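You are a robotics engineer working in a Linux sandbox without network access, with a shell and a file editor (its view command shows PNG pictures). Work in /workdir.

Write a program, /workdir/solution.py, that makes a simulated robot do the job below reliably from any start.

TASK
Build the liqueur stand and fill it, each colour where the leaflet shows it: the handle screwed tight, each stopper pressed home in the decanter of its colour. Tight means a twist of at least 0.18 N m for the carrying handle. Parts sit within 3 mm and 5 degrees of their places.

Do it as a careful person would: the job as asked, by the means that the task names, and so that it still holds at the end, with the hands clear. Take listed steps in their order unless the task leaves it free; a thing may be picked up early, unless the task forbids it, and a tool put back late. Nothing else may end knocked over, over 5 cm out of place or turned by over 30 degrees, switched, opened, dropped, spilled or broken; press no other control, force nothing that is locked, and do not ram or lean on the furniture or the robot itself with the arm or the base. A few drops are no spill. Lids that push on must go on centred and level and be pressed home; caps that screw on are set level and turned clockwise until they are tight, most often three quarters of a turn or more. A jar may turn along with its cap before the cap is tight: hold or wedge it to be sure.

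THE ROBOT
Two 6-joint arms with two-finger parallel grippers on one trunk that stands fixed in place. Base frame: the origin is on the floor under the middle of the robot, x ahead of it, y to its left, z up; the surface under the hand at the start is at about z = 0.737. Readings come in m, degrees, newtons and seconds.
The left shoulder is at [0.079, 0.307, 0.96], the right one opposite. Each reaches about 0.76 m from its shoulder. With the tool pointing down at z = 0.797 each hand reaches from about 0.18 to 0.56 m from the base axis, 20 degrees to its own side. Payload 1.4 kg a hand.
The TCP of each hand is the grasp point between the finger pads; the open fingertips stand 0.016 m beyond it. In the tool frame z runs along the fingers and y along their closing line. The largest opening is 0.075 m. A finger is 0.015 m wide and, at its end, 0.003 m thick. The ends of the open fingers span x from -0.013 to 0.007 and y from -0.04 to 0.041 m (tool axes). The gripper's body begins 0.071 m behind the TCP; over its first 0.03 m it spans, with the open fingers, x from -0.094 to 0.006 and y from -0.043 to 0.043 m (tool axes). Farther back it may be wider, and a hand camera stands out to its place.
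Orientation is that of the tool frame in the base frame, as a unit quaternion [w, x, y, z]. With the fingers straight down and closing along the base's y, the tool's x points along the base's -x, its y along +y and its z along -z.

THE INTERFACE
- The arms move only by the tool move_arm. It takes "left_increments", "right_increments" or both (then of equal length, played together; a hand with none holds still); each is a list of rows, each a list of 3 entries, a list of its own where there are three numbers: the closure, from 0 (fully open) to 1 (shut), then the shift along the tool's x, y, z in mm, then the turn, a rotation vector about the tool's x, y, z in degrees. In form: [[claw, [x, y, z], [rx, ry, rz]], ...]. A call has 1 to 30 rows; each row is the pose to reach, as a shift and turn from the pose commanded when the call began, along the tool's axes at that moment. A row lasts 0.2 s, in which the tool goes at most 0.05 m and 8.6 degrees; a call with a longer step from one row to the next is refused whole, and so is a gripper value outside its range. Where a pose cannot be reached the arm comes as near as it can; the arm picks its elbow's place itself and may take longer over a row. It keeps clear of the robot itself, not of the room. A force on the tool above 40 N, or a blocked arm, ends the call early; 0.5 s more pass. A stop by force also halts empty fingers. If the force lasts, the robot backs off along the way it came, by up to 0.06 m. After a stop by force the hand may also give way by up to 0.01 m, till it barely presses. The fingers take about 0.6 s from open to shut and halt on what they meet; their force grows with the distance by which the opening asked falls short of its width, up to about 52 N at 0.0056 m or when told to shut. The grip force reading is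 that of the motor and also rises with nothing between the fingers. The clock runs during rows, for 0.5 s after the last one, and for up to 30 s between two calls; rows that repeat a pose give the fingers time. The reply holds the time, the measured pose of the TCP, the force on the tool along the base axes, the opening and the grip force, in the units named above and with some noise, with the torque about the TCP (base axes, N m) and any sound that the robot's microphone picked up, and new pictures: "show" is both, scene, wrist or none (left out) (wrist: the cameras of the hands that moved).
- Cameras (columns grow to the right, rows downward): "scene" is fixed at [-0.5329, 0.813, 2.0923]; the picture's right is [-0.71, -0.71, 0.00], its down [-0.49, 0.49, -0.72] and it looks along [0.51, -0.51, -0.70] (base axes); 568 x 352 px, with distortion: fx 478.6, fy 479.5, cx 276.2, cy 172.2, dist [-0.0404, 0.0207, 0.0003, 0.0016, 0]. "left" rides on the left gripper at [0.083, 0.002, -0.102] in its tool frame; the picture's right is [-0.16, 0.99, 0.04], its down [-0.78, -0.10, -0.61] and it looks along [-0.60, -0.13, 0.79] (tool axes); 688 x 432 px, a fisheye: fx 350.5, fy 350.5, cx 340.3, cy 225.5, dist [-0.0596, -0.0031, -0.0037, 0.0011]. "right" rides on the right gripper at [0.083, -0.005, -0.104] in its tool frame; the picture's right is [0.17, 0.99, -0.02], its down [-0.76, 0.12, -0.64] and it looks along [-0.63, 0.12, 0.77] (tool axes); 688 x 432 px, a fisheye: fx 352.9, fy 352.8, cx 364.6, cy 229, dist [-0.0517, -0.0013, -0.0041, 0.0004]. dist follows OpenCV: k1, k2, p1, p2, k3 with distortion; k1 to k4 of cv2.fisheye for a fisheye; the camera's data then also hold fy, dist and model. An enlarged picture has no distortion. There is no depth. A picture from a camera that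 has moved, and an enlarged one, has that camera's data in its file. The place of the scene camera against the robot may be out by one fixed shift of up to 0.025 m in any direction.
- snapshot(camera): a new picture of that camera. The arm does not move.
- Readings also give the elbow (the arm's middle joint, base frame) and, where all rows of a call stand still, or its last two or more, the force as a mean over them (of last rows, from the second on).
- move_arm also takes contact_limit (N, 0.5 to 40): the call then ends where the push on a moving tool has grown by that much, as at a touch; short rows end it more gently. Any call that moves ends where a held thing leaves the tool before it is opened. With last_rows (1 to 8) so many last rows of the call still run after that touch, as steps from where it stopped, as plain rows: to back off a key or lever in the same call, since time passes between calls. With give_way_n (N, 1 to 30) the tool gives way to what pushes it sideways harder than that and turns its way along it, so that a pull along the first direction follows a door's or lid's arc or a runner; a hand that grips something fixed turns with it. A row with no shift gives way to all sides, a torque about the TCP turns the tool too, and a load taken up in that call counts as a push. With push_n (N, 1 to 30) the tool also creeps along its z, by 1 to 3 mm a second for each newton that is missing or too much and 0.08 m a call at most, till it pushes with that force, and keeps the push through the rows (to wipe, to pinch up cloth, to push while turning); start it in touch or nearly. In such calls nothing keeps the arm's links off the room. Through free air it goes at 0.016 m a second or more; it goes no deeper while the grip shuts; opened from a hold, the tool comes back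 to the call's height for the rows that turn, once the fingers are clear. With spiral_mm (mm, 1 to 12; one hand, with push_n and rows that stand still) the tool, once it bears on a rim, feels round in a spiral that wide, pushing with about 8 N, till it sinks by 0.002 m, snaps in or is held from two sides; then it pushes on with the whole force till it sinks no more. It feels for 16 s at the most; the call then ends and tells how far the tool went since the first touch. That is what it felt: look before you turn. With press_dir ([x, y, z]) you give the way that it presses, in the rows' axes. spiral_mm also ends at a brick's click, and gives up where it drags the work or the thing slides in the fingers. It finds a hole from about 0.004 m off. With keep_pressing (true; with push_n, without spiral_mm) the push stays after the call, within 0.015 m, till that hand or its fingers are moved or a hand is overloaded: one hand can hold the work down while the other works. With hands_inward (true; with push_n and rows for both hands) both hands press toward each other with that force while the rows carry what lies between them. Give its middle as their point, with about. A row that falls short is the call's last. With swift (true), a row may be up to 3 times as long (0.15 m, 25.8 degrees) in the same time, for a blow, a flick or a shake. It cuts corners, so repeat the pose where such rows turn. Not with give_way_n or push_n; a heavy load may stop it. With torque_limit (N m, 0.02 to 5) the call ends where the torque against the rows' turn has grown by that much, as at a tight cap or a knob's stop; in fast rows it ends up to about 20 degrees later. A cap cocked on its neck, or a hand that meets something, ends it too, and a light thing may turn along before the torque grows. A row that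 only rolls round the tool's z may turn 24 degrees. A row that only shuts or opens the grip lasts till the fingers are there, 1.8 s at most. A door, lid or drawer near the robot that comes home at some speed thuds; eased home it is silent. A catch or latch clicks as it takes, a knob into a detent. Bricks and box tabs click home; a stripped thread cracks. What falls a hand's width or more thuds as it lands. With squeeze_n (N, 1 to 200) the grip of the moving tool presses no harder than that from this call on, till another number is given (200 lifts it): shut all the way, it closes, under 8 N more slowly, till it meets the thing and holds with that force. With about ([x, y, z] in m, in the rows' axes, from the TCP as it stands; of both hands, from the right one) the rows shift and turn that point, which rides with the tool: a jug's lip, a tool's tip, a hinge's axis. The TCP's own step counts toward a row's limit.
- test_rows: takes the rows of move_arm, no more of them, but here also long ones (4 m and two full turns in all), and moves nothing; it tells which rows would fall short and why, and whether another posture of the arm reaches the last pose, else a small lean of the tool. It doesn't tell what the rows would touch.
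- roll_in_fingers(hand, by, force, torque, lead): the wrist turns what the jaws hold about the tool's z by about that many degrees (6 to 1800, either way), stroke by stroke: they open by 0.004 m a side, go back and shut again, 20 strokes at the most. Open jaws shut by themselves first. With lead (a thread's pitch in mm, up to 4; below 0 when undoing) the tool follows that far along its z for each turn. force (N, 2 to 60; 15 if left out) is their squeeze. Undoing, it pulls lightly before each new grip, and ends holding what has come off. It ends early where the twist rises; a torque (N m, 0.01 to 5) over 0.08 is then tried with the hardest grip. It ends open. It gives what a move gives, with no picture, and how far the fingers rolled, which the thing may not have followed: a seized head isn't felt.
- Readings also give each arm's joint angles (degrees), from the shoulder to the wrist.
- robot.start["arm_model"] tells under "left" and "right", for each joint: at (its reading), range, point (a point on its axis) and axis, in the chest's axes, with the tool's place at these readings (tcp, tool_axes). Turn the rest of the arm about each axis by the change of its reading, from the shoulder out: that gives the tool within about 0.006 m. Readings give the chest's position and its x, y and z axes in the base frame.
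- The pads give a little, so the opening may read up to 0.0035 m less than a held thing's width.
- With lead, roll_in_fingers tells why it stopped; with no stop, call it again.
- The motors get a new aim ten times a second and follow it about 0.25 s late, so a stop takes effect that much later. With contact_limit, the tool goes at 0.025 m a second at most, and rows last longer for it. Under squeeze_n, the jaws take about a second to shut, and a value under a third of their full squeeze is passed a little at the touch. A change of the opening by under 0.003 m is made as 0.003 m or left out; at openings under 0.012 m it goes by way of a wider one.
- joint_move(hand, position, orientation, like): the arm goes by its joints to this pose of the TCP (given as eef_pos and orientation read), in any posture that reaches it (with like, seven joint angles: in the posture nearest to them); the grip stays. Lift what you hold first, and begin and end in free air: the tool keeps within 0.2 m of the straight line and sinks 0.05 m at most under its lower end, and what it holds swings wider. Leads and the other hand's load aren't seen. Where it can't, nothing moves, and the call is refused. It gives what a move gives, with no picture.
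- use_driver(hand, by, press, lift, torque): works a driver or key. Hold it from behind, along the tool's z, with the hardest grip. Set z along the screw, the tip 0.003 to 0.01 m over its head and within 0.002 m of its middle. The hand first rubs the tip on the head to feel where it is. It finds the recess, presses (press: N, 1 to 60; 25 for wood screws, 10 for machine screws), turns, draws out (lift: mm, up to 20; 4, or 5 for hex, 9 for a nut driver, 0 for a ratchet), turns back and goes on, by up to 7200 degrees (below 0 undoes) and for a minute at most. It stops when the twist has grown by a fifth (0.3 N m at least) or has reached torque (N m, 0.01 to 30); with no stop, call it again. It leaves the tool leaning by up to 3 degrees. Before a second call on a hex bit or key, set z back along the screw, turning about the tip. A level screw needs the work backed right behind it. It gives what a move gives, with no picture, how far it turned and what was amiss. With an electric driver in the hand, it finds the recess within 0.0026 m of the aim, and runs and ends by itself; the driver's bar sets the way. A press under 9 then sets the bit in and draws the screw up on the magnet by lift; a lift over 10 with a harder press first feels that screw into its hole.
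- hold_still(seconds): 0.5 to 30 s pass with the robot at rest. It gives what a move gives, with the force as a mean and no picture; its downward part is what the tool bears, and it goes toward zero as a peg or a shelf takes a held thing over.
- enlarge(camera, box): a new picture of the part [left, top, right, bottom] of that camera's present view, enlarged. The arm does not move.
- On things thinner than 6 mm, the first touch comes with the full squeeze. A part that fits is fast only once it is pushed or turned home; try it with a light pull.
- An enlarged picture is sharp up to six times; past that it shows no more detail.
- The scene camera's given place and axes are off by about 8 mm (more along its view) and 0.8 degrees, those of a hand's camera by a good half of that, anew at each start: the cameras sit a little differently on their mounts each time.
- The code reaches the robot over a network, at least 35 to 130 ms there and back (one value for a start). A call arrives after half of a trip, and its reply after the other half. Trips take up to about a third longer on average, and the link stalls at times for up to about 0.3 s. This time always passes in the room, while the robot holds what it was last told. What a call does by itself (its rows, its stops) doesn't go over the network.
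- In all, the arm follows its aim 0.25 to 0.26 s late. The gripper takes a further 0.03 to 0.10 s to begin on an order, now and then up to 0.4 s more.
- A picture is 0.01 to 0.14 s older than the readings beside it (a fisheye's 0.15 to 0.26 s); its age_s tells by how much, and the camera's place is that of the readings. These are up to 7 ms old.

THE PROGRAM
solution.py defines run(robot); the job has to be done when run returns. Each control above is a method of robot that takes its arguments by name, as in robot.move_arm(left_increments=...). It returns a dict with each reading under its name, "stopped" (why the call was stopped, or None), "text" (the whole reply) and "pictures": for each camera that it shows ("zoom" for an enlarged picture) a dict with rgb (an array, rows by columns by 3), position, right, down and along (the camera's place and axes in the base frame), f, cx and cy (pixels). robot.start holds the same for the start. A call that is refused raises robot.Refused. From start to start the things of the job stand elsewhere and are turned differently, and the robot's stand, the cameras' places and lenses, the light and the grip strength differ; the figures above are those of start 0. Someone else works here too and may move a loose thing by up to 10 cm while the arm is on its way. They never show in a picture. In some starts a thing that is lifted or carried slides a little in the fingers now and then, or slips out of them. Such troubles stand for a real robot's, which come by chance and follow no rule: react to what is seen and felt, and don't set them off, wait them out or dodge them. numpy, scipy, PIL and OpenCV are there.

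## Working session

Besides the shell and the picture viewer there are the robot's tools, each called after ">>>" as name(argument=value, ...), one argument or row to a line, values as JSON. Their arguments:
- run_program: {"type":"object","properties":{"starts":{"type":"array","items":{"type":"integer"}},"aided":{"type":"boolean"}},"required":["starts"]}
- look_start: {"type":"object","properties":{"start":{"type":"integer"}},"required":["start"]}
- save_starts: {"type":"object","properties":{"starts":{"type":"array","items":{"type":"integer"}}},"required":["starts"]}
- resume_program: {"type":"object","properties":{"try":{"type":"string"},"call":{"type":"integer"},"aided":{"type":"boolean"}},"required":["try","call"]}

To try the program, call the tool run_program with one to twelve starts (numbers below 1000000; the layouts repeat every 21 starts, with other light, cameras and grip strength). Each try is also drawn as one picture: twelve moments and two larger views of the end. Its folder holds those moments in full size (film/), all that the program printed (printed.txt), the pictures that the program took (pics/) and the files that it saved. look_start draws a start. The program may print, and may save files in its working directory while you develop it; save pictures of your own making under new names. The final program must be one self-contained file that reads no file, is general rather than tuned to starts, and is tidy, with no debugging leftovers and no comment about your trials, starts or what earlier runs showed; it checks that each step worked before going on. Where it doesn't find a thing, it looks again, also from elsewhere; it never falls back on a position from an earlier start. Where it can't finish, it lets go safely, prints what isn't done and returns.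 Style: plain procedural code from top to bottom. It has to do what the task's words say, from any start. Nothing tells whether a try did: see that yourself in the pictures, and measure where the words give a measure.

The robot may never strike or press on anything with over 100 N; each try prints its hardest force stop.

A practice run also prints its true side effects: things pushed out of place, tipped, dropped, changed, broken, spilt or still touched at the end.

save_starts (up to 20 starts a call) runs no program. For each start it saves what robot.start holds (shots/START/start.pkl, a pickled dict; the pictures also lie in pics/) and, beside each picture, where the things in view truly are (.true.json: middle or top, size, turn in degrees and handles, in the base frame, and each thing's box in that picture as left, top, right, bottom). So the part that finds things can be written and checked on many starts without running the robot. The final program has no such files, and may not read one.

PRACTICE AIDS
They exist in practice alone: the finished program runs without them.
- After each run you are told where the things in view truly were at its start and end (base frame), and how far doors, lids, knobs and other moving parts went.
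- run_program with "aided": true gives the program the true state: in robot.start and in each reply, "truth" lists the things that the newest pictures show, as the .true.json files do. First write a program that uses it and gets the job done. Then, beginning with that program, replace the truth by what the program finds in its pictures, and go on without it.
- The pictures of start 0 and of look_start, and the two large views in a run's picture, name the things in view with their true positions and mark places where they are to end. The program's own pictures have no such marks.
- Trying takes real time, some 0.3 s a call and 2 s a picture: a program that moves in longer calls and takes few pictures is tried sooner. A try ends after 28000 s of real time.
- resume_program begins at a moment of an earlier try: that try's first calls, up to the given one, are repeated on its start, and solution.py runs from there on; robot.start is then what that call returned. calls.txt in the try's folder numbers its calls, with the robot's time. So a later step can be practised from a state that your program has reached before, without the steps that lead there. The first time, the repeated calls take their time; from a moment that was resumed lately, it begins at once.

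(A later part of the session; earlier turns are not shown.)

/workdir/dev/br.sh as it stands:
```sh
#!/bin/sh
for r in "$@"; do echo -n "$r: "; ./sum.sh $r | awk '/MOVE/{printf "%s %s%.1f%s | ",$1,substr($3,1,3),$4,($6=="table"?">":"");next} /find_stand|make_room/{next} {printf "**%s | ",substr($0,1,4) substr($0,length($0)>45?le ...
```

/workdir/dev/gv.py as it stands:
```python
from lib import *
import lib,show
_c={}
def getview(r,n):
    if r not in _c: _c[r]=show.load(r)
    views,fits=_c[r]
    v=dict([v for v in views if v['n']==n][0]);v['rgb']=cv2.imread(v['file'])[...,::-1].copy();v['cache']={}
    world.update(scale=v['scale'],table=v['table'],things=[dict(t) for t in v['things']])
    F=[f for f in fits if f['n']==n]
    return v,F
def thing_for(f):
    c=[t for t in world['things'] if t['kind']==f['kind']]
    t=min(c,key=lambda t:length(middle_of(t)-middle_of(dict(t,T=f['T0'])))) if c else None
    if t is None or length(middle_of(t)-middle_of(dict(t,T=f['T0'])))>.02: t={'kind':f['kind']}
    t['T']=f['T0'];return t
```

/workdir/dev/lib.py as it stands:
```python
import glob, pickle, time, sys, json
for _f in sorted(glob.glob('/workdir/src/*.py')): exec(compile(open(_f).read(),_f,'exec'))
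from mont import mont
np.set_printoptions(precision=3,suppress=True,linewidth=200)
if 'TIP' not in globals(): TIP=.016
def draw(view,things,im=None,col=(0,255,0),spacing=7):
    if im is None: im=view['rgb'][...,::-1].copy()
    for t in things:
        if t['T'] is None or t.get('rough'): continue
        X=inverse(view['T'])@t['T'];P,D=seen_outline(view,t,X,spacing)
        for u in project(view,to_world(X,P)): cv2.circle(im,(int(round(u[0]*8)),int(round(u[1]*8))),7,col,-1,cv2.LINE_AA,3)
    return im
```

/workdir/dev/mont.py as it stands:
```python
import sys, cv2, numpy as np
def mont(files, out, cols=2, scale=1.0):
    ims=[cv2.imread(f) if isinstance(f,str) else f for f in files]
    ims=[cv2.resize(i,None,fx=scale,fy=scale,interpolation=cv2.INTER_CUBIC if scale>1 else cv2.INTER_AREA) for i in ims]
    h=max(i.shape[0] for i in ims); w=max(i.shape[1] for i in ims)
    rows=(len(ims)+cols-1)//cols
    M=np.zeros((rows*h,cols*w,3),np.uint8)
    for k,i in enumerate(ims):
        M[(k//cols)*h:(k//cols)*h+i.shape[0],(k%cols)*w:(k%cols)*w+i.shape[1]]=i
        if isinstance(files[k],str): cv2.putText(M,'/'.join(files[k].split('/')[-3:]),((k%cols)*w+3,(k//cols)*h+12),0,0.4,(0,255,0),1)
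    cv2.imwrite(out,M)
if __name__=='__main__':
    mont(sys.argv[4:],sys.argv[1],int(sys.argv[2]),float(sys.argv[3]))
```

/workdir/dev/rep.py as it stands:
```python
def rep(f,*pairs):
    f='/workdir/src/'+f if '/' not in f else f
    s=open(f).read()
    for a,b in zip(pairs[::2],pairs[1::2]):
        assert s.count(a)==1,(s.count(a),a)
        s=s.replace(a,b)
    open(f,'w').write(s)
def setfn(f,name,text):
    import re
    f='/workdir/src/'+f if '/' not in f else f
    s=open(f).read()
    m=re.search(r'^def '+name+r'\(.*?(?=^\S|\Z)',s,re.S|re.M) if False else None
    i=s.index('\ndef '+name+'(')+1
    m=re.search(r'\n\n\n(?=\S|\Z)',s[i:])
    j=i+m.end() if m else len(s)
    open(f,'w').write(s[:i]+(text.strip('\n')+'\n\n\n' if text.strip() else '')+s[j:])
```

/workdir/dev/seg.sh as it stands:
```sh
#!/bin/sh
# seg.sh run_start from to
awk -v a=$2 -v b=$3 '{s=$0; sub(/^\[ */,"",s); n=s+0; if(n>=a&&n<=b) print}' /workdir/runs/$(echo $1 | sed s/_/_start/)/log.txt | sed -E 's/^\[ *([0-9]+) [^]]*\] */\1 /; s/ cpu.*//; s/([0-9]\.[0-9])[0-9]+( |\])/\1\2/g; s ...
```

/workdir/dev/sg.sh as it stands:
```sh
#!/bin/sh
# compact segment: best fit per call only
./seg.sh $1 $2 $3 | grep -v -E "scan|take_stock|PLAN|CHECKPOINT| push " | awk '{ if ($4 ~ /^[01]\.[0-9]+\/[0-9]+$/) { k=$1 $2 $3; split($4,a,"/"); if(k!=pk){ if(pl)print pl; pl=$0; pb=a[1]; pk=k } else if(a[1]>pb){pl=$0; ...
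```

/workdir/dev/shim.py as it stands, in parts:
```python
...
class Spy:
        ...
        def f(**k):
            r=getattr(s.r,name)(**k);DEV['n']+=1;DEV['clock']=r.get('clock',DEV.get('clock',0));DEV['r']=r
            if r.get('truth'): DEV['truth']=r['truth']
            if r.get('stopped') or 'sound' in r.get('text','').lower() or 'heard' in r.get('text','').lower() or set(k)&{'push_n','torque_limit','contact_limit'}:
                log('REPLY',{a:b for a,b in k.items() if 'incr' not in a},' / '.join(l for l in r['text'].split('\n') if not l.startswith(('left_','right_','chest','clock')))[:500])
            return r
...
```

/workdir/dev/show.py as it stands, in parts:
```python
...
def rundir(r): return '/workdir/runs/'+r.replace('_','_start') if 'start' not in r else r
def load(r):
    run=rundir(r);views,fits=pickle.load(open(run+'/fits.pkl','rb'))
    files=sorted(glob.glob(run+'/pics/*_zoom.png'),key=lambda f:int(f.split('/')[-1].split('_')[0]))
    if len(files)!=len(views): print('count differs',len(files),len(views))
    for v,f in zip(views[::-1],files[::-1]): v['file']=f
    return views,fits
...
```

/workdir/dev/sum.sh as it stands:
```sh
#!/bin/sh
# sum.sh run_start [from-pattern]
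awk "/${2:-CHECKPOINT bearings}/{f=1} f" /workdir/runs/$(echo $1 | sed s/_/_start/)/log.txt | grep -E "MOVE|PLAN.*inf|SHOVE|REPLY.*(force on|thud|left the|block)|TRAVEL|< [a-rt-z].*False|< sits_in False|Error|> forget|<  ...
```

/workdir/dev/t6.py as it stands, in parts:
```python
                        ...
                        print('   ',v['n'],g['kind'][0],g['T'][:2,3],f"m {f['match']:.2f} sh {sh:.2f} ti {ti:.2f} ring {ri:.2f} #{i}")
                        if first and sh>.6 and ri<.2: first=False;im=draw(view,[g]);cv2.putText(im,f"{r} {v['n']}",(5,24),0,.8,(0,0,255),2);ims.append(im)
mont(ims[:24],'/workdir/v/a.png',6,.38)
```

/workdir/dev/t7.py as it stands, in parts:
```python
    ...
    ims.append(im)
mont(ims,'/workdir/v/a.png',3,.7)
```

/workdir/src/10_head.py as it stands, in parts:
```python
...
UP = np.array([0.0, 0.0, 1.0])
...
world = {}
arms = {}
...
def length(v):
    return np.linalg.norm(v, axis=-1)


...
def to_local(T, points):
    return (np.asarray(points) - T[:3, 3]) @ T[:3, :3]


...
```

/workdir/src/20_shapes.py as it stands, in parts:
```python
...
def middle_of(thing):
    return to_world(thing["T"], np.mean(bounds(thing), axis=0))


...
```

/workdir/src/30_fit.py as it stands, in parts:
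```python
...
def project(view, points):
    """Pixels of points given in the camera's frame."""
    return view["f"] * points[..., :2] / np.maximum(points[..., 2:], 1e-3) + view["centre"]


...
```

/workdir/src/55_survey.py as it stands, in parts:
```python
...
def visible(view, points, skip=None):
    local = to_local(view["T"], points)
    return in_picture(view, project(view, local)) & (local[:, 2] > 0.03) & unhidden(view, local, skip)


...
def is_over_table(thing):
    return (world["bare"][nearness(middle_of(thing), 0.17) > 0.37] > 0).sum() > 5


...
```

>>> run_program(
  starts=[247,229,220,225,210,211,213,217],
)

```text
start 247: the program ran to its end; ended at 1247 s after 716 calls; force stops 0; side effects: none; picture: runs/032_start247/film.png
truly, at the start (base frame, m): liqueur stand base middle [0.546, -0.074, 0.773], turned 92.0 degrees; brass pillar middle [0.455, 0.251, 0.763], turned 171.0 degrees; brass pillar middle [0.41, 0.011, 0.763], turned 158.0 degrees; brass pillar middle [0.452, 0.196, 0.763], turned 125.0 degrees; brass pillar middle [0.367, 0.045, 0.763], turned 150.0 degrees; gallery plate middle [0.588, 0.249, 0.761], turned -92.0 degrees; opaline glass middle [0.743, -0.29, 0.767], turned 106.0 degrees; opaline glass middle [0.706, -0.128, 0.767], turned -74.0 degrees; opaline glass middle [0.483, -0.517, 0.767], turned -73.0 degrees; opaline glass middle [0.417, -0.273, 0.767], turned -77.0 degrees; opaline glass middle [0.65, -0.253, 0.767], turned 77.0 degrees; opaline glass middle [0.479, -0.257, 0.767], turned -51.0 degrees; opaline decanter middle [0.505, -0.407, 0.799], turned -53.0 degrees; opaline decanter middle [0.402, -0.083, 0.799], turned 176.0 degrees; carrying handle middle [0.652, -0.426, 0.755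], turned -128.0 degrees; stopper middle [0.419, -0.217, 0.751], turned -87.0 degrees
truly, at the end (base frame, m): liqueur stand base middle [0.507, -0.072, 0.773], turned 106.0 degrees; brass pillar middle [0.544, 0.049, 0.774], turned 151.0 degrees; brass pillar middle [0.469, -0.193, 0.774], turned 151.0 degrees; brass pillar middle [0.41, 0.01, 0.774], turned -29.0 degrees; brass pillar middle [0.603, -0.154, 0.774], turned 132.0 degrees; gallery plate middle [0.507, -0.072, 0.792], turned -74.0 degrees; opaline glass middle [0.546, 0.001, 0.791], turned 82.0 degrees; opaline glass middle [0.562, -0.054, 0.791], turned -128.0 degrees; opaline glass middle [0.579, -0.113, 0.791], turned -29.0 degrees; opaline glass middle [0.468, -0.145, 0.791], turned 119.0 degrees; opaline glass middle [0.451, -0.089, 0.791], turned 76.0 degrees; opaline glass middle [0.435, -0.03, 0.791], turned -22.0 degrees; opaline decanter middle [0.491, -0.017, 0.822], turned -37.0 degrees; opaline decanter middle [0.522, -0.126, 0.822], turned 163.0 degrees; carrying handle middle [0.507, -0.072, 0.856], turned 102.0 degrees; stopper middle [0.46, 0.324, 0.75], turned 45.0 degrees
Not done: pressing the stoppers home, and all that follows it.

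start 229: the program ran to its end; ended at 1257 s after 783 calls; force stops 0; side effects: none; picture: runs/032_start229/film.png
truly, at the start (base frame, m): liqueur stand base middle [0.553, -0.093, 0.778], turned -8.0 degrees; brass pillar middle [0.351, -0.016, 0.768], turned -63.0 degrees; brass pillar middle [0.411, 0.056, 0.752], turned -95.0 degrees; brass pillar middle [0.403, 0.336, 0.768], turned 172.0 degrees; brass pillar middle [0.405, 0.201, 0.768], turned 0.0 degrees; gallery plate middle [0.558, 0.16, 0.768], turned -66.0 degrees; opaline glass middle [0.728, -0.414, 0.773], turned 80.0 degrees; opaline glass middle [0.643, -0.432, 0.773], turned -72.0 degrees; opaline glass middle [0.538, -0.254, 0.773], turned -57.0 degrees; opaline glass middle [0.499, -0.408, 0.773], turned 21.0 degrees; opaline glass middle [0.389, -0.186, 0.773], turned -160.0 degrees; opaline glass middle [0.542, -0.517, 0.773], turned -88.0 degrees; opaline decanter middle [0.681, -0.282, 0.805], turned -100.0 degrees; opaline decanter middle [0.409, -0.315, 0.805], turned -34.0 degrees; carrying handle middle [0.566, -0.321, 0.76], turned 30.0 degrees; stopper middle [0.294, 0.19, 0.757], turned 12.0 degrees
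truly, at the end (base frame, m): liqueur stand base middle [0.553, -0.093, 0.778], turned -8.0 degrees; brass pillar middle [0.649, -0.177, 0.78], turned -39.0 degrees; brass pillar middle [0.438, -0.148, 0.78], turned -154.0 degrees; brass pillar middle [0.457, -0.009, 0.78], turned -20.0 degrees; brass pillar middle [0.668, -0.037, 0.78], turned -58.0 degrees; gallery plate middle [0.552, -0.092, 0.798], turned -8.0 degrees; opaline glass middle [0.605, -0.158, 0.796], turned 142.0 degrees; opaline glass middle [0.545, -0.151, 0.796], turned 9.0 degrees; opaline glass middle [0.486, -0.141, 0.796], turned -33.0 degrees; opaline glass middle [0.501, -0.026, 0.796], turned 34.0 degrees; opaline glass middle [0.56, -0.035, 0.796], turned -168.0 degrees; opaline glass middle [0.62, -0.041, 0.796], turned -116.0 degrees; opaline decanter middle [0.61, -0.099, 0.829], turned -41.0 degrees; opaline decanter middle [0.495, -0.086, 0.829], turned 17.0 degrees; carrying handle middle [0.553, -0.093, 0.862], turned -28.0 degrees; stopper middle [0.61, -0.099, 0.894], turned -93.0 degrees
The stand is built and filled.

start 220: the program ran to its end; ended at 1382 s after 872 calls; force stops 0; side effects: none; picture: runs/032_start220/film.png
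truly, at the start (base frame, m): liqueur stand base middle [0.546, -0.149, 0.77], turned -91.0 degrees; brass pillar middle [0.542, 0.047, 0.76], turned -106.0 degrees; brass pillar middle [0.395, 0.107, 0.76], turned -19.0 degrees; brass pillar middle [0.579, 0.325, 0.76], turned -52.0 degrees; brass pillar middle [0.536, 0.231, 0.76], turned -74.0 degrees; gallery plate middle [0.678, 0.12, 0.76], turned 69.0 degrees; opaline glass middle [0.569, -0.345, 0.764], turned -174.0 degrees; opaline glass middle [0.587, -0.407, 0.764], turned 145.0 degrees; opaline glass middle [0.396, -0.328, 0.764], turned 72.0 degrees; opaline glass middle [0.696, -0.225, 0.764], turned -62.0 degrees; opaline glass middle [0.375, -0.46, 0.764], turned -120.0 degrees; opaline glass middle [0.66, -0.594, 0.764], turned -151.0 degrees; opaline decanter middle [0.396, -0.193, 0.796], turned -10.0 degrees; opaline decanter middle [0.642, -0.465, 0.796], turned -20.0 degrees; carrying handle middle [0.557, -0.497, 0.752], turned -111.0 degrees; stopper middle [0.523, 0.146, 0.748], turned 91.0 degrees
truly, at the end (base frame, m): liqueur stand base middle [0.511, -0.152, 0.77], turned -114.0 degrees; brass pillar middle [0.531, -0.278, 0.771], turned -159.0 degrees; brass pillar middle [0.403, -0.221, 0.771], turned -143.0 degrees; brass pillar middle [0.619, -0.084, 0.771], turned -130.0 degrees; brass pillar middle [0.491, -0.026, 0.771], turned -130.0 degrees; gallery plate middle [0.511, -0.152, 0.79], turned 66.0 degrees; opaline glass middle [0.433, -0.184, 0.788], turned 145.0 degrees; opaline glass middle [0.483, -0.075, 0.788], turned -143.0 degrees; opaline glass middle [0.458, -0.127, 0.788], turned 109.0 degrees; opaline glass middle [0.59, -0.122, 0.788], turned -133.0 degrees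; opaline glass middle [0.538, -0.23, 0.788], turned -165.0 degrees; opaline glass middle [0.564, -0.177, 0.788], turned -43.0 degrees; opaline decanter middle [0.486, -0.204, 0.82], turned 24.0 degrees; opaline decanter middle [0.535, -0.1, 0.82], turned -56.0 degrees; carrying handle middle [0.511, -0.152, 0.854], turned 40.0 degrees; stopper middle [0.486, -0.204, 0.886], turned 151.0 degrees
The stand is built and filled.

start 225: the program ran to its end; ended at 1281 s after 789 calls; force stops 0; side effects: none; picture: runs/032_start225/film.png
truly, at the start (base frame, m): liqueur stand base middle [0.546, -0.078, 0.773], turned -87.0 degrees; brass pillar middle [0.48, 0.22, 0.763], turned -88.0 degrees; brass pillar middle [0.357, 0.294, 0.763], turned 100.0 degrees; brass pillar middle [0.359, 0.361, 0.763], turned -43.0 degrees; brass pillar middle [0.553, 0.088, 0.763], turned -85.0 degrees; gallery plate middle [0.625, 0.257, 0.764], turned -84.0 degrees; opaline glass middle [0.41, 0.025, 0.767], turned -15.0 degrees; opaline glass middle [0.653, -0.262, 0.767], turned -24.0 degrees; opaline glass middle [0.6, -0.34, 0.767], turned 180.0 degrees; opaline glass middle [0.41, -0.143, 0.767], turned 101.0 degrees; opaline glass middle [0.756, -0.359, 0.767], turned 64.0 degrees; opaline glass middle [0.526, -0.408, 0.767], turned 7.0 degrees; opaline decanter middle [0.732, -0.132, 0.797], turned 23.0 degrees; opaline decanter middle [0.516, -0.255, 0.797], turned -88.0 degrees; carrying handle middle [0.403, -0.378, 0.756], turned -92.0 degrees; stopper middle [0.466, 0.324, 0.752], turned -64.0 degrees
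truly, at the end (base frame, m): liqueur stand base middle [0.505, -0.077, 0.773], turned -109.0 degrees; brass pillar middle [0.41, -0.15, 0.774], turned -34.0 degrees; brass pillar middle [0.475, 0.039, 0.774], turned 75.0 degrees; brass pillar middle [0.535, -0.193, 0.774], turned -65.0 degrees; gallery plate middle [0.505, -0.077, 0.791], turned -109.0 degrees; opaline glass middle [0.575, -0.042, 0.79], turned -37.0 degrees; opaline glass middle [0.538, -0.147, 0.79], turned 17.0 degrees; opaline glass middle [0.558, -0.095, 0.79], turned -152.0 degrees; opaline glass middle [0.435, -0.111, 0.79], turned -58.0 degrees; opaline glass middle [0.473, -0.006, 0.79], turned 81.0 degrees; opaline glass middle [0.454, -0.058, 0.79], turned -123.0 degrees; opaline decanter middle [0.522, -0.027, 0.82], turned -19.0 degrees; opaline decanter middle [0.488, -0.128, 0.82], turned -33.0 degrees; carrying handle middle [0.505, -0.077, 0.851], turned -29.0 degrees; stopper middle [0.523, -0.027, 0.882], turned 98.0 degrees; stopper middle [0.488, -0.128, 0.881], turned 146.0 degrees
The stand is built and filled.

start 210: the program ran to its end; ended at 978 s after 629 calls; force stops 0; side effects: none; picture: runs/032_start210/film.png
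truly, at the start (base frame, m): liqueur stand base middle [0.467, -0.036, 0.771], turned -89.0 degrees; brass pillar middle [0.402, 0.407, 0.761], turned -72.0 degrees; brass pillar middle [0.289, 0.084, 0.761], turned 51.0 degrees; brass pillar middle [0.328, 0.021, 0.761], turned -171.0 degrees; brass pillar middle [0.307, -0.105, 0.761], turned -133.0 degrees; gallery plate middle [0.509, 0.263, 0.76], turned 103.0 degrees; opaline glass middle [0.408, -0.342, 0.765], turned 113.0 degrees; opaline glass middle [0.365, -0.295, 0.765], turned 34.0 degrees; opaline glass middle [0.621, -0.451, 0.765], turned -155.0 degrees; opaline glass middle [0.332, -0.371, 0.765], turned -56.0 degrees; opaline glass middle [0.614, -0.141, 0.765], turned 146.0 degrees; opaline glass middle [0.32, -0.063, 0.765], turned -49.0 degrees; opaline decanter middle [0.699, -0.434, 0.796], turned 141.0 degrees; opaline decanter middle [0.598, -0.034, 0.796], turned 175.0 degrees; carrying handle middle [0.571, -0.555, 0.753], turned -87.0 degrees; stopper middle [0.283, 0.41, 0.75], turned -74.0 degrees
truly, at the end (base frame, m): liqueur stand base middle [0.467, -0.035, 0.771], turned -90.0 degrees; brass pillar middle [0.398, 0.067, 0.772], turned -119.0 degrees; brass pillar middle [0.399, -0.138, 0.772], turned 168.0 degrees; brass pillar middle [0.535, -0.137, 0.772], turned 173.0 degrees; brass pillar middle [0.534, 0.067, 0.772], turned -59.0 degrees; gallery plate middle [0.467, -0.035, 0.789], turned 91.0 degrees; opaline glass middle [0.411, -0.037, 0.788], turned -168.0 degrees; opaline glass middle [0.412, -0.093, 0.788], turned 157.0 degrees; opaline glass middle [0.411, 0.022, 0.788], turned -71.0 degrees; opaline glass middle [0.523, -0.091, 0.788], turned -116.0 degrees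; opaline glass middle [0.523, 0.023, 0.788], turned -163.0 degrees; opaline glass middle [0.523, -0.033, 0.788], turned -49.0 degrees; opaline decanter middle [0.467, -0.09, 0.819], turned -156.0 degrees; opaline decanter middle [0.466, 0.021, 0.819], turned 151.0 degrees; carrying handle middle [0.467, -0.035, 0.851], turned -128.0 degrees; stopper middle [0.467, -0.09, 0.882], turned 166.0 degrees
The stand is built and filled.

start 211: the program ran to its end; ended at 318 s after 145 calls; force stops 0; side effects: none; picture: runs/032_start211/film.png
truly, at the start (base frame, m): liqueur stand base middle [0.58, 0.045, 0.775], turned -156.0 degrees; brass pillar middle [0.291, 0.52, 0.765], turned -98.0 degrees; brass pillar middle [0.435, 0.209, 0.765], turned 135.0 degrees; brass pillar middle [0.361, 0.528, 0.765], turned -132.0 degrees; brass pillar middle [0.297, 0.376, 0.765], turned 109.0 degrees; gallery plate middle [0.501, 0.4, 0.766], turned 98.0 degrees; opaline glass middle [0.74, -0.205, 0.769], turned 62.0 degrees; opaline glass middle [0.358, -0.072, 0.769], turned -96.0 degrees; opaline glass middle [0.616, -0.157, 0.769], turned 21.0 degrees; opaline glass middle [0.347, 0.002, 0.769], turned 127.0 degrees; opaline glass middle [0.486, -0.115, 0.769], turned 144.0 degrees; opaline glass middle [0.668, -0.181, 0.769], turned -76.0 degrees; opaline decanter middle [0.424, -0.324, 0.801], turned 152.0 degrees; opaline decanter middle [0.525, -0.416, 0.801], turned 17.0 degrees; carrying handle middle [0.466, -0.204, 0.757], turned -156.0 degrees; stopper middle [0.388, 0.16, 0.753], turned -70.0 degrees
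truly, at the end (base frame, m): liqueur stand base middle [0.58, 0.045, 0.775], turned -156.0 degrees; brass pillar middle [0.291, 0.52, 0.765], turned -98.0 degrees; brass pillar middle [0.435, 0.209, 0.765], turned 135.0 degrees; brass pillar middle [0.361, 0.528, 0.765], turned -132.0 degrees; brass pillar middle [0.297, 0.376, 0.765], turned 109.0 degrees; gallery plate middle [0.501, 0.4, 0.766], turned 98.0 degrees; opaline glass middle [0.74, -0.205, 0.769], turned 62.0 degrees; opaline glass middle [0.358, -0.072, 0.769], turned -96.0 degrees; opaline glass middle [0.616, -0.157, 0.769], turned 21.0 degrees; opaline glass middle [0.347, 0.002, 0.769], turned 127.0 degrees; opaline glass middle [0.486, -0.115, 0.769], turned 144.0 degrees; opaline glass middle [0.668, -0.181, 0.769], turned -76.0 degrees; opaline decanter middle [0.424, -0.324, 0.801], turned 152.0 degrees; opaline decanter middle [0.525, -0.416, 0.801], turned 17.0 degrees; carrying handle middle [0.466, -0.204, 0.757], turned -156.0 degrees; stopper middle [0.388, 0.16, 0.753], turned -70.0 degrees
Not done: finding the parts and reading the leaflet, and all that follows it.

start 213: the program ran to its end; ended at 1057 s after 673 calls; force stops 0; side effects: none; picture: runs/032_start213/film.png
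truly, at the start (base frame, m): liqueur stand base middle [0.505, -0.109, 0.782], turned -170.0 degrees; brass pillar middle [0.345, -0.062, 0.772], turned -50.0 degrees; brass pillar middle [0.282, -0.044, 0.772], turned -75.0 degrees; brass pillar middle [0.418, 0.431, 0.772], turned 99.0 degrees; brass pillar middle [0.504, 0.058, 0.772], turned 46.0 degrees; gallery plate middle [0.459, 0.294, 0.775], turned -86.0 degrees; opaline glass middle [0.597, -0.257, 0.776], turned 20.0 degrees; opaline glass middle [0.343, -0.396, 0.776], turned -3.0 degrees; opaline glass middle [0.383, -0.455, 0.776], turned -102.0 degrees; opaline glass middle [0.371, 0.031, 0.776], turned 3.0 degrees; opaline glass middle [0.415, -0.389, 0.776], turned 30.0 degrees; opaline glass middle [0.422, -0.256, 0.776], turned -105.0 degrees; opaline decanter middle [0.556, 0.079, 0.807], turned 95.0 degrees; opaline decanter middle [0.518, -0.267, 0.807], turned 83.0 degrees; carrying handle middle [0.679, -0.333, 0.764], turned -62.0 degrees; stopper middle [0.509, 0.125, 0.761], turned -50.0 degrees
truly, at the end (base frame, m): liqueur stand base middle [0.505, -0.109, 0.782], turned -170.0 degrees; brass pillar middle [0.617, -0.158, 0.783], turned -30.0 degrees; brass pillar middle [0.416, -0.193, 0.783], turned -98.0 degrees; brass pillar middle [0.393, -0.06, 0.783], turned -152.0 degrees; brass pillar middle [0.594, -0.025, 0.783], turned 44.0 degrees; gallery plate middle [0.504, -0.108, 0.8], turned -170.0 degrees; opaline glass middle [0.57, -0.153, 0.799], turned 40.0 degrees; opaline glass middle [0.457, -0.173, 0.799], turned 81.0 degrees; opaline glass middle [0.514, -0.162, 0.799], turned 98.0 degrees; opaline glass middle [0.551, -0.043, 0.799], turned -84.0 degrees; opaline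 glass middle [0.496, -0.053, 0.799], turned -86.0 degrees; opaline glass middle [0.438, -0.063, 0.799], turned 105.0 degrees; opaline decanter middle [0.558, -0.098, 0.83], turned 58.0 degrees; opaline decanter middle [0.45, -0.118, 0.83], turned 85.0 degrees; carrying handle middle [0.505, -0.109, 0.862], turned -25.0 degrees; stopper middle [0.558, -0.098, 0.892], turned -78.0 degrees
The stand is built and filled.

start 217: the program ran to its end; ended at 1183 s after 723 calls; force stops 0; side effects: none; picture: runs/032_start217/film.png
truly, at the start (base frame, m): liqueur stand base middle [0.549, -0.156, 0.78], turned 145.0 degrees; brass pillar middle [0.316, 0.013, 0.77], turned -160.0 degrees; brass pillar middle [0.296, 0.088, 0.77], turned -50.0 degrees; brass pillar middle [0.431, 0.331, 0.77], turned -9.0 degrees; brass pillar middle [0.419, 0.16, 0.77], turned -37.0 degrees; gallery plate middle [0.568, 0.16, 0.768], turned 101.0 degrees; opaline glass middle [0.363, -0.388, 0.774], turned -58.0 degrees; opaline glass middle [0.486, -0.373, 0.774], turned -79.0 degrees; opaline glass middle [0.586, -0.471, 0.774], turned 157.0 degrees; opaline glass middle [0.729, -0.424, 0.774], turned -84.0 degrees; opaline glass middle [0.67, -0.421, 0.774], turned 102.0 degrees; opaline glass middle [0.378, -0.262, 0.774], turned 118.0 degrees; opaline decanter middle [0.543, -0.357, 0.806], turned 128.0 degrees; opaline decanter middle [0.405, -0.582, 0.806], turned -106.0 degrees; carrying handle middle [0.547, -0.564, 0.762], turned 117.0 degrees; stopper middle [0.295, 0.268, 0.758], turned 97.0 degrees
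truly, at the end (base frame, m): liqueur stand base middle [0.549, -0.156, 0.78], turned 145.0 degrees; brass pillar middle [0.422, -0.153, 0.781], turned 123.0 degrees; brass pillar middle [0.596, -0.273, 0.781], turned -155.0 degrees; brass pillar middle [0.502, -0.038, 0.781], turned -126.0 degrees; brass pillar middle [0.676, -0.159, 0.781], turned -31.0 degrees; gallery plate middle [0.549, -0.156, 0.799], turned 145.0 degrees; opaline glass middle [0.468, -0.169, 0.798], turned -10.0 degrees; opaline glass middle [0.567, -0.238, 0.798], turned -81.0 degrees; opaline glass middle [0.518, -0.202, 0.798], turned -134.0 degrees; opaline glass middle [0.583, -0.108, 0.798], turned -124.0 degrees; opaline glass middle [0.631, -0.142, 0.798], turned 165.0 degrees; opaline glass middle [0.532, -0.075, 0.798], turned -152.0 degrees; opaline decanter middle [0.595, -0.187, 0.83], turned -137.0 degrees; opaline decanter middle [0.502, -0.124, 0.83], turned -66.0 degrees; carrying handle middle [0.549, -0.156, 0.863], turned -66.0 degrees; stopper middle [0.595, -0.187, 0.894], turned -128.0 degrees
The stand is built and filled.
```

```bash
cd /workdir/dev; ./br.sh 032_247 032_229 032_220 032_225 032_210 032_213 032_217; grep "have\|< take_stock\|read_plan\|find_front\|calibrate" ../runs/032_start211/log.txt | cut -c1-150
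```

```text
032_247: 90 dec0.3> | 108 sto2.0> | 129 sto16.4 | **141 > forget stopperblue | 145 sto14.4 | **156 > forget stopperblue | 160 pil1.3 | 182 pil1.1 | 205 pil0.9 | 227 pil0.8 | 279 pla0.9 | 335 han2.0 | 463 gla3.9> | 484 gla3.8 | 511 gla1.1 | 537 gla1.5 | 561 gla1.2 | 588 gla0.8 | 611 gla0.9 | 635 dec0.6 | 661 dec0.7 | 690 sto9.4> | **695 < pick False | 695 sto11.7 | **706 > forget stopperblue | 710 sto9.8> | **714 < pick False | **714 t None to [ 533.08 -126.46 867] | **714 < bring None | **714 < press_home False | 
032_229: 137 pil1.4 | 164 pil1.2 | 187 pil0.8 | 209 pil5.5> | 229 pil3.0 | 255 pla3.0> | 273 pla1.4 | 298 han4.5> | 321 han1.3 | 463 gla1.4 | 491 gla1.1 | 516 gla0.8 | 539 gla1.5 | 567 gla1.2 | 592 gla0.9 | 615 dec1.2 | 646 dec0.4 | 670 sto6.5> | 690 sto1.4 | 737 sto1.7 | 
032_220: 134 dec0.3> | 183 pil1.3 | 205 pil1.4 | 230 pil0.9 | 271 pil1.0 | 296 pla4.4 | 418 han2.0 | 576 gla0.9 | 601 gla0.8 | 624 gla0.9 | 648 gla1.4 | 672 gla1.5 | 699 gla0.8 | 724 dec0.8 | 750 dec0.4 | 774 sto1.4 | 822 sto1.4 | 
032_225: 87 gla0.3> | 106 gla0.3> | 157 pil1.3 | 179 pil1.4 | 204 pil0.9 | 228 pil1.4 | 250 pla1.2 | 304 han0.9 | 452 gla1.4 | 475 gla1.2 | 499 gla1.1 | 523 gla1.5 | 547 gla0.8 | 575 gla0.8 | 599 dec1.0 | 628 dec0.4 | 652 sto2.1 | **663 < lead_in False | 670 sto1.5 | 723 sto3.6> | 742 sto1.6 | 
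032_210: 92 pil1.0 | 118 pil0.8 | 140 pil0.8 | 165 pil0.8 | 187 pla0.4 | 211 han1.3 | 340 gla0.8 | 362 gla1.1 | 385 gla0.8 | 411 gla1.2 | 438 gla1.2 | 463 gla0.9 | **467 > forget glasspink | 487 dec0.7 | 514 dec0.7 | 538 sto1.5 | 579 sto1.6 | 
032_213: 96 pil1.2 | 118 pil1.4 | 144 pil0.8 | 166 pil1.0 | 193 pla1.6 | 224 han4.9> | 245 han1.2 | 357 gla1.1 | 381 gla1.0 | 407 gla0.8 | 431 gla1.2 | 455 gla1.1 | **460 > forget glasspink | 482 gla0.9 | 507 dec1.1 | 534 dec0.4 | **543 ight hand): the held thing left | 558 sto3.3> | **562 > forget stopperpink | **563 > forget stopperpink | **563 < pick False | 567 sto4.0> | 587 sto1.8 | 628 sto1.7 | 
032_217: 139 pil1.5 | 173 pil1.1 | **177 > forget glasspink | 197 pil1.0 | 220 pil0.8 | 242 pla3.5> | 261 pla2.2 | **265 > forget platewood | **266 > forget platewood | **266 < pick False | 266 pla3.1 | 289 han1.2 | 419 gla1.0 | 443 gla1.1 | 467 gla0.8 | **471 > forget glassblue | **472 > forget glassblue | **472 < pick False | 472 gla0.8 | 495 gla2.0 | 519 gla1.5 | 546 gla1.0 | 570 dec0.8 | 603 dec0.5 | 626 sto3.3 | 676 sto1.4 | 
[   3    5.4     7] > calibrate left base
[  24   48.8    51] < calibrate True cpu 1.2
[  24   48.8    51] > calibrate right base
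[  48   94.5   102] < calibrate True cpu 1.7
[  51  106.0   112]   > read_plan left leaflet
[  52  106.0   113]   < read_plan None cpu 0.1
[  52  106.0   113]   > read_plan left leaflet
[  53  106.0   115]   < read_plan None cpu 0.1
[  74  137.9   169]   > read_plan right leaflet
[  75  137.9   170]   < read_plan dict cpu 0.1
[ 143  313.8   367] < take_stock False cpu 38.7
[ 143  313.8   367]   have unknown None [600.   0. 435.] up 0
[ 143  313.8   367]   have unknown None [850.   0. 520.] up 0
[ 143  313.8   367]   have base None [575.53  50.92 777.53] up 0
[ 143  313.8   367]   have glass blue [ 741.02 -195.49  772.8 ] up 0.92
[ 143  313.8   367]   have glass blue [356.48 -66.38 772.04] up 0.87
[ 143  313.8   367]   have glass pink [ 668.49 -171.93  772.91] up 0.91
[ 143  313.8   367]   have glass blue [ 616.38 -148.33  772.73] up 0.86
[ 143  313.8   367]   have glass pink [ 485.88 -108.19  771.94] up 0.84
[ 143  313.8   367]   have handle brass [ 466.16 -198.35  759.57] lying 0.74
[ 143  313.8   367]   have stopper pink [612.01 225.28 756.42] lying 0.78
[ 143  313.8   367]   have rack wood [349.45 364.65 752.65] up 0.91
[ 143  313.8   367]   have stopper blue [382.94 167.04 755.51] lying 0.76
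[ 143  313.8   367]   have pillar brass [430.19 215.47 767.91] up 0.72
[ 143  313.8   367]   have decanter pink [ 525.39 -410.76  803.3 ] up 0.77
[ 143  313.8   367]   have decanter blue [ 423.69 -319.45  803.98] up 0.74
[ 143  313.8   367]   have leaflet None [824.6  129.93 889.95] up 0
[ 143  313.8   367]   have plate wood [493.22 407.17 767.5 ] up 0.95
[ 143  313.8   367]   have rest None [493.22 407.17 754.68] up 0
[ 143  313.8   367]   have glass pink [343.9    7.74 771.78] up 0.9
[ 143  313.8   367]   have pillar brass [288.15 382.4  768.01] up 0.8
```

```bash
cd /workdir/dev; cat > t8.py <<'E'
from gv import *
r='032_211';views,fits=show.load(r)
w,a,n=pickle.load(open(show.rundir(r)+'/ck_143.pkl','rb'));world.update(w);arms.update(a)
ims=[]
P=np.array([[.288,.526,w['table']],[.357,.534,w['table']]])
for v in views:
    if v['by']=='scan':
        view,F=getview(r,v['n'])
        vis=visible(view,P+UP*.02)
        if vis.any():
            F=[f for f in F if f['kind']=='pillar' and length(f['T'][:3,3]-P).min()<.03]
            print(v['n'],vis,[(round(f['match'],2),f['T'][:2,3],is_over_table(f)) for f in F])
            im=view['rgb'][...,::-1].copy();cv2.putText(im,f"{v['n']}",(5,24),0,.8,(0,0,255),2)
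            for u in project(view,to_local(view['T'],P)): cv2.circle(im,tuple(map(int,u)),25,(0,255,0),1)
            ims.append(im)
mont(ims[:10],'/workdir/v/a.png',5,.45)
print(w['bare'].shape)
for row in w['bare'].astype(int)[:, ::-1] if w['bare'].shape[0]<w['bare'].shape[1] else w['bare'].astype(int).T[:, ::-1]: print(''.join('#' if x>0 else '.' if x==0 else '-' for x in row))
E
python3 t8.py
```

```text
92 [ True  True] [(0.67, array([0.351, 0.535]), np.False_), (0.65, array([0.281, 0.526]), np.False_), (0.27, array([0.341, 0.537]), np.False_)]
112 [ True  True] [(0.72, array([0.352, 0.535]), np.False_), (0.69, array([0.282, 0.527]), np.False_), (0.17, array([0.375, 0.527]), np.False_)]
(24, 60)
--------...-----------------------------------------------..
---------.------------------------------------------------..
------------------------------------------------....------..
---------------##--.###-------------------------------.---..
--------------..--------####----###----------------.-------.
--------------..--------####------..#########-----..-------.
-------------#---.-..-----######--###########-.----.--------
--------------------########-########------.#---------------
------------------------###-..-######-----.##---------------
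----------------------####--....-------######---.-----------
----------------------.###-.......-.--####------------------
----------------------###--......--#--####------------------
----------------------###--......-#########-----------------
------------##-------#----......--#--########-------.-------
------------#######--#----......-#----######----------------
------------############-.......-##--.-#####----------------
------------############---....-###--.-#####----------------
------------#######---####---..-#####-######----------------
------------######-------------#####--.#####----------------
------------#####---#-----##-----.###-#.####----------------
------------#####--##----.##.----.##########----------------
------------#####--##----##..----###########----------------
------------#########---###.-----###########----------------
-----------########---#--.-------###########----------------
```

View /workdir/v/a.png

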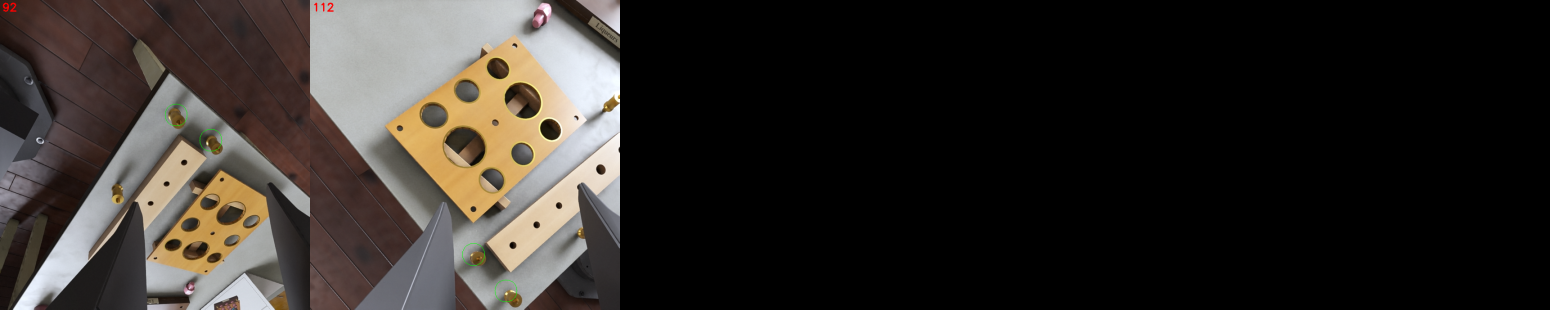

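```bash
cd /workdir/dev; python3 - <<'E'
from rep import *
setfn('55_survey.py','is_over_table','''
def is_over_table(thing):
    """Whether a thing is in or near the rectangle within which bare table has been seen."""
    bare = cv2.erode(np.uint8(world["bare"] > 0), np.ones((2, 2), np.uint8)) > 0
    offsets = world["cells"][bare, :2] - middle_of(thing)[:2]
    return ((offsets > -0.16).any(0) & (offsets < 0.16).any(0)).all()
''')
E
./sg.sh 032_247 108 160 | cut -c1-170; echo; ./sg.sh 032_247 688 716 | cut -c1-170;  python3 show.py a 5 0.45 '032_247:(128<n<160 or n>689) and kind=="stopper"'
```

```text
108 sits_in decanter 0.69/403 d [0.6 -0.2 0.1] [0.2 0.1] foot [440.3 -370.3 0.1]
108 < sits_in True
108 MOVE stopper 1.9 left table [427.5 -209.3 758.9] [0.1 -0.6 -0.7] [0.9 0.0 0.0] grip [6.3 0. 28.4] 39
108 > pick dict
112 measure stopper 0.80/373 d [0.4 0.5 -0.3] [-3.3 57.2 -0.2] foot [430.1 -237.1 13.4]
113 glide l [1.2 1.1 -0.3] miss [-1.2 -0.0 -1.8] Fz -0.5 w 38.9 
114 glide l [4.5 0.2 -34.0] miss [-1.4 -0.2 1.3] Fz 0.4 w 38.9 
115 measure stopper 0.77/471 d [-0.8 -0.5 -1.1] [-3.1 57.2 -0.1] foot [429.2 -237.6 12.2]
116 glide l [0.9 -0.2 -6.4] miss [-0.3 -0.6 1.4] Fz -1.6 w 38.9 
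117 glide l [0.3 0.6 -1.4] miss [-0.5 0.0 0.1] Fz 0.1 w 38.9 
119 glide l [-3.5 -0.2 39.8] miss [-0.0 0.3 -1.1] Fz 0. w 24.4 
120 in_hand stopper 0.74/313 d [0.1 0.2 0.1] [-3.1 57.2 -0.0] foot [425.7 -237.2 51.0]
120 < pick True
120 > lead_in left dict
124 in_hand stopper 0.67/297 d [0.2 -0.2 -0.1] [-40.5 40.4 0.3] foot [482.1 307.3 34.4]
125 glide l [0.8 -0.3 -8.2] miss [-0.6 0.4 -0.0] Fz 1.9 w 24.4 
125 > sink left [463.0 326.4 758.3] dict 0
126 glide l [0.3 -0.3 -15.4] miss [0.7 0.0 -0.0] Fz 1.5 w 24.4 
126 < sink True
126 < lead_in True
128 glide l [0.0 0.0 40.] miss [0.7 -0.3 -1.5] Fz -2.3 w 38.9 
128 > sits_in left stopperpink dict
129 sits_in stopper 0.83/328 d [2.2 2.1 -0.0] [-40.1 40.8 -0.1] foot [485.6 309.1 10.6]
129 < sits_in True
129 > make_room stopperblue
129 < make_room dict
129 MOVE stopper 16.3 right SHOVE [-29. 50.2 0.] [727.5 -41.4 759.1] [0.7 0.4 -0.5] [-0.6 0.3 -0.6] grip None 0
133 measure stopper 0.80/368 d [1.1 -0.6 -0.1] [-41.3 39.6 -0.0] foot [734.7 -19.7 12.8]
134 glide r [2.5 -0.8 -2.1] miss [-0.5 2.4 3.1] Fz 1.8 w 0.0 
135 glide r [0.5 -2.4 -3.1] miss [-0.4 0.9 0.9] Fz 1.7 w 0.0 
136 glide r [20.7 -11.1 -28.8] miss [-0.0 0.3 0.5] Fz 2.1 w 0.0 
137 measure stopper 0.72/314 d [-0.3 -0.5 0.7] [-41.3 39.6 -0.] foot [734.4 -20.2 13.5]
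138 glide r [1.8 -1.9 -2.8] miss [0.1 -0.0 0.3] Fz 1.9 w 0.0 
140 glide r [-29. 50.2 0.] miss [-0.4 -1.6 -1.5] Fz -1.3 w 0.0 
141 glide r [-22.5 11.1 31.1] miss [-0.8 -0.5 -2.7] Fz -1.9 w 0.0 
141 > forget stopperblue
141 < forget None
145 > make_room stopperblue
145 < make_room dict
145 MOVE stopper 14.4 left SHOVE [-41.0 -41.0 0.] [725.9 52.3 759.1] [0.6 -0.4 -0.5] [0.7 0.2 0.6] grip None 0
149 measure stopper 0.80/408 d [0.2 1.6 -2.7] [-9.1 56.5 0.0] foot [718. 7.8 9.8]
150 glide l [-0.0 1.0 -2.9] miss [0.4 -0.6 1.1] Fz 3.9 w 0.0 
151 glide l [21.0 9.2 -28.6] miss [0.2 -0.8 1.7] Fz 1.8 w 0.0 
152 measure stopper 0.77/336 d [-1.0 -1.1 1.4] [-9.0 56.5 0.1] foot [716.8 6.7 11.3]
153 glide l [1.1 0.6 -3.3] miss [0.2 -0.1 1.2] Fz 3.2 w 0.0 
155 glide l [-41.0 -41.0 0.] miss [1.4 2.4 0.6] Fz -2.1 w 0.0 
156 glide l [-24.2 -9.7 30.2] miss [-0.2 0.9 -2.1] Fz -2.1 w 0.0 
156 > forget stopperblue
156 < forget None
160 < fetch_early None
160 > bring pillar dict (dict,dict,dict)
160 MOVE pillar 1.2 left base [460.9 250.5 772.8] [0.6 0.0 -0.7] [-0.1 0.9 -0.] grip [-4.8 0. 33.9] 28
160 > pick dict

689 glide r [-0.0 -0.1 40.] miss [1.8 0.8 1.6] Fz 1. w 35.8 
689 > sits_in right decanterpink dictpink
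690 sits_in decanter 0.75/363 d [1.1 -0.1 -0.4] [0.1 -0.2] foot [502.1 -18.4 22.9]
690 < sits_in True
690 < bring decanterpink
690 > press_home dictblue
690 > bring stopper dictblue
690 MOVE stopper 9.4 left table [674.1 -2.1 762.6] [0.6 -0.4 -0.6] [0.7 0.5 0.3] grip [2.0 13.2 28.2] 43
690 > pick dict
695 measure stopper 0.82/361 d [1.6 1.6 -2.3] [-13.0 55.7 0.0] foot [688.9 -26.5 9.9]
695 < pick False
695 > make_room stopperblue
695 < make_room dict
695 MOVE stopper 11.7 left SHOVE [-15.0 -56.0 0.] [686.9 34.1 757.1] [0.4 -0.6 -0.6] [0.8 0.1 0.4] grip None 0
699 measure stopper 0.81/380 d [-0.5 -1.6 -0.1] [-12.8 55.8 0.0] foot [688.2 -28.1 9.7]
700 glide l [-0.9 -2.1 -1.3] miss [1.0 1.1 0.0] Fz 1.8 w 0.0 
701 glide l [15.7 2.2 -31.7] miss [0.8 -0.8 0.1] Fz 1.6 w 0.0 
702 measure stopper 0.70/205 d [0.6 0.6 0.4] [-12.9 55.8 -0.0] foot [688.9 -27.4 10.2]
703 glide l [1.4 1.9 -3.2] miss [0.4 -0.7 -0.6] Fz 3.6 w 0.0 
705 glide l [-15.0 -56.0 0.] miss [2.8 0.4 2.4] Fz 1.1 w 0.0 
706 glide l [-19.1 -3.8 34.8] miss [-0.1 0.4 -2.8] Fz -2.3 w 0.0 
706 > forget stopperblue
706 < forget None
710 MOVE stopper 9.7 left table [657.7 -24.0 760.1] [0.3 -0.7 -0.5] [0.9 0.2 0.2] grip [-6.9 6.2 31.6] 44
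710 > pick dict
714 measure stopper 0.81/329 d [1.7 -1.5 -2.2] [9.1 56.5 -0.0] foot [657.3 -57.2 10.0]
714 < pick False
714 > make_room stopperblue
714 < make_room dict
714 < bring None
714 < press_home False
714 > set_aside left
714 < set_aside None
715 > set_aside right
715 < set_aside None
715 > set_aside left
715 < set_aside None
715 > set_aside right
715 < set_aside None
716 END
16
```

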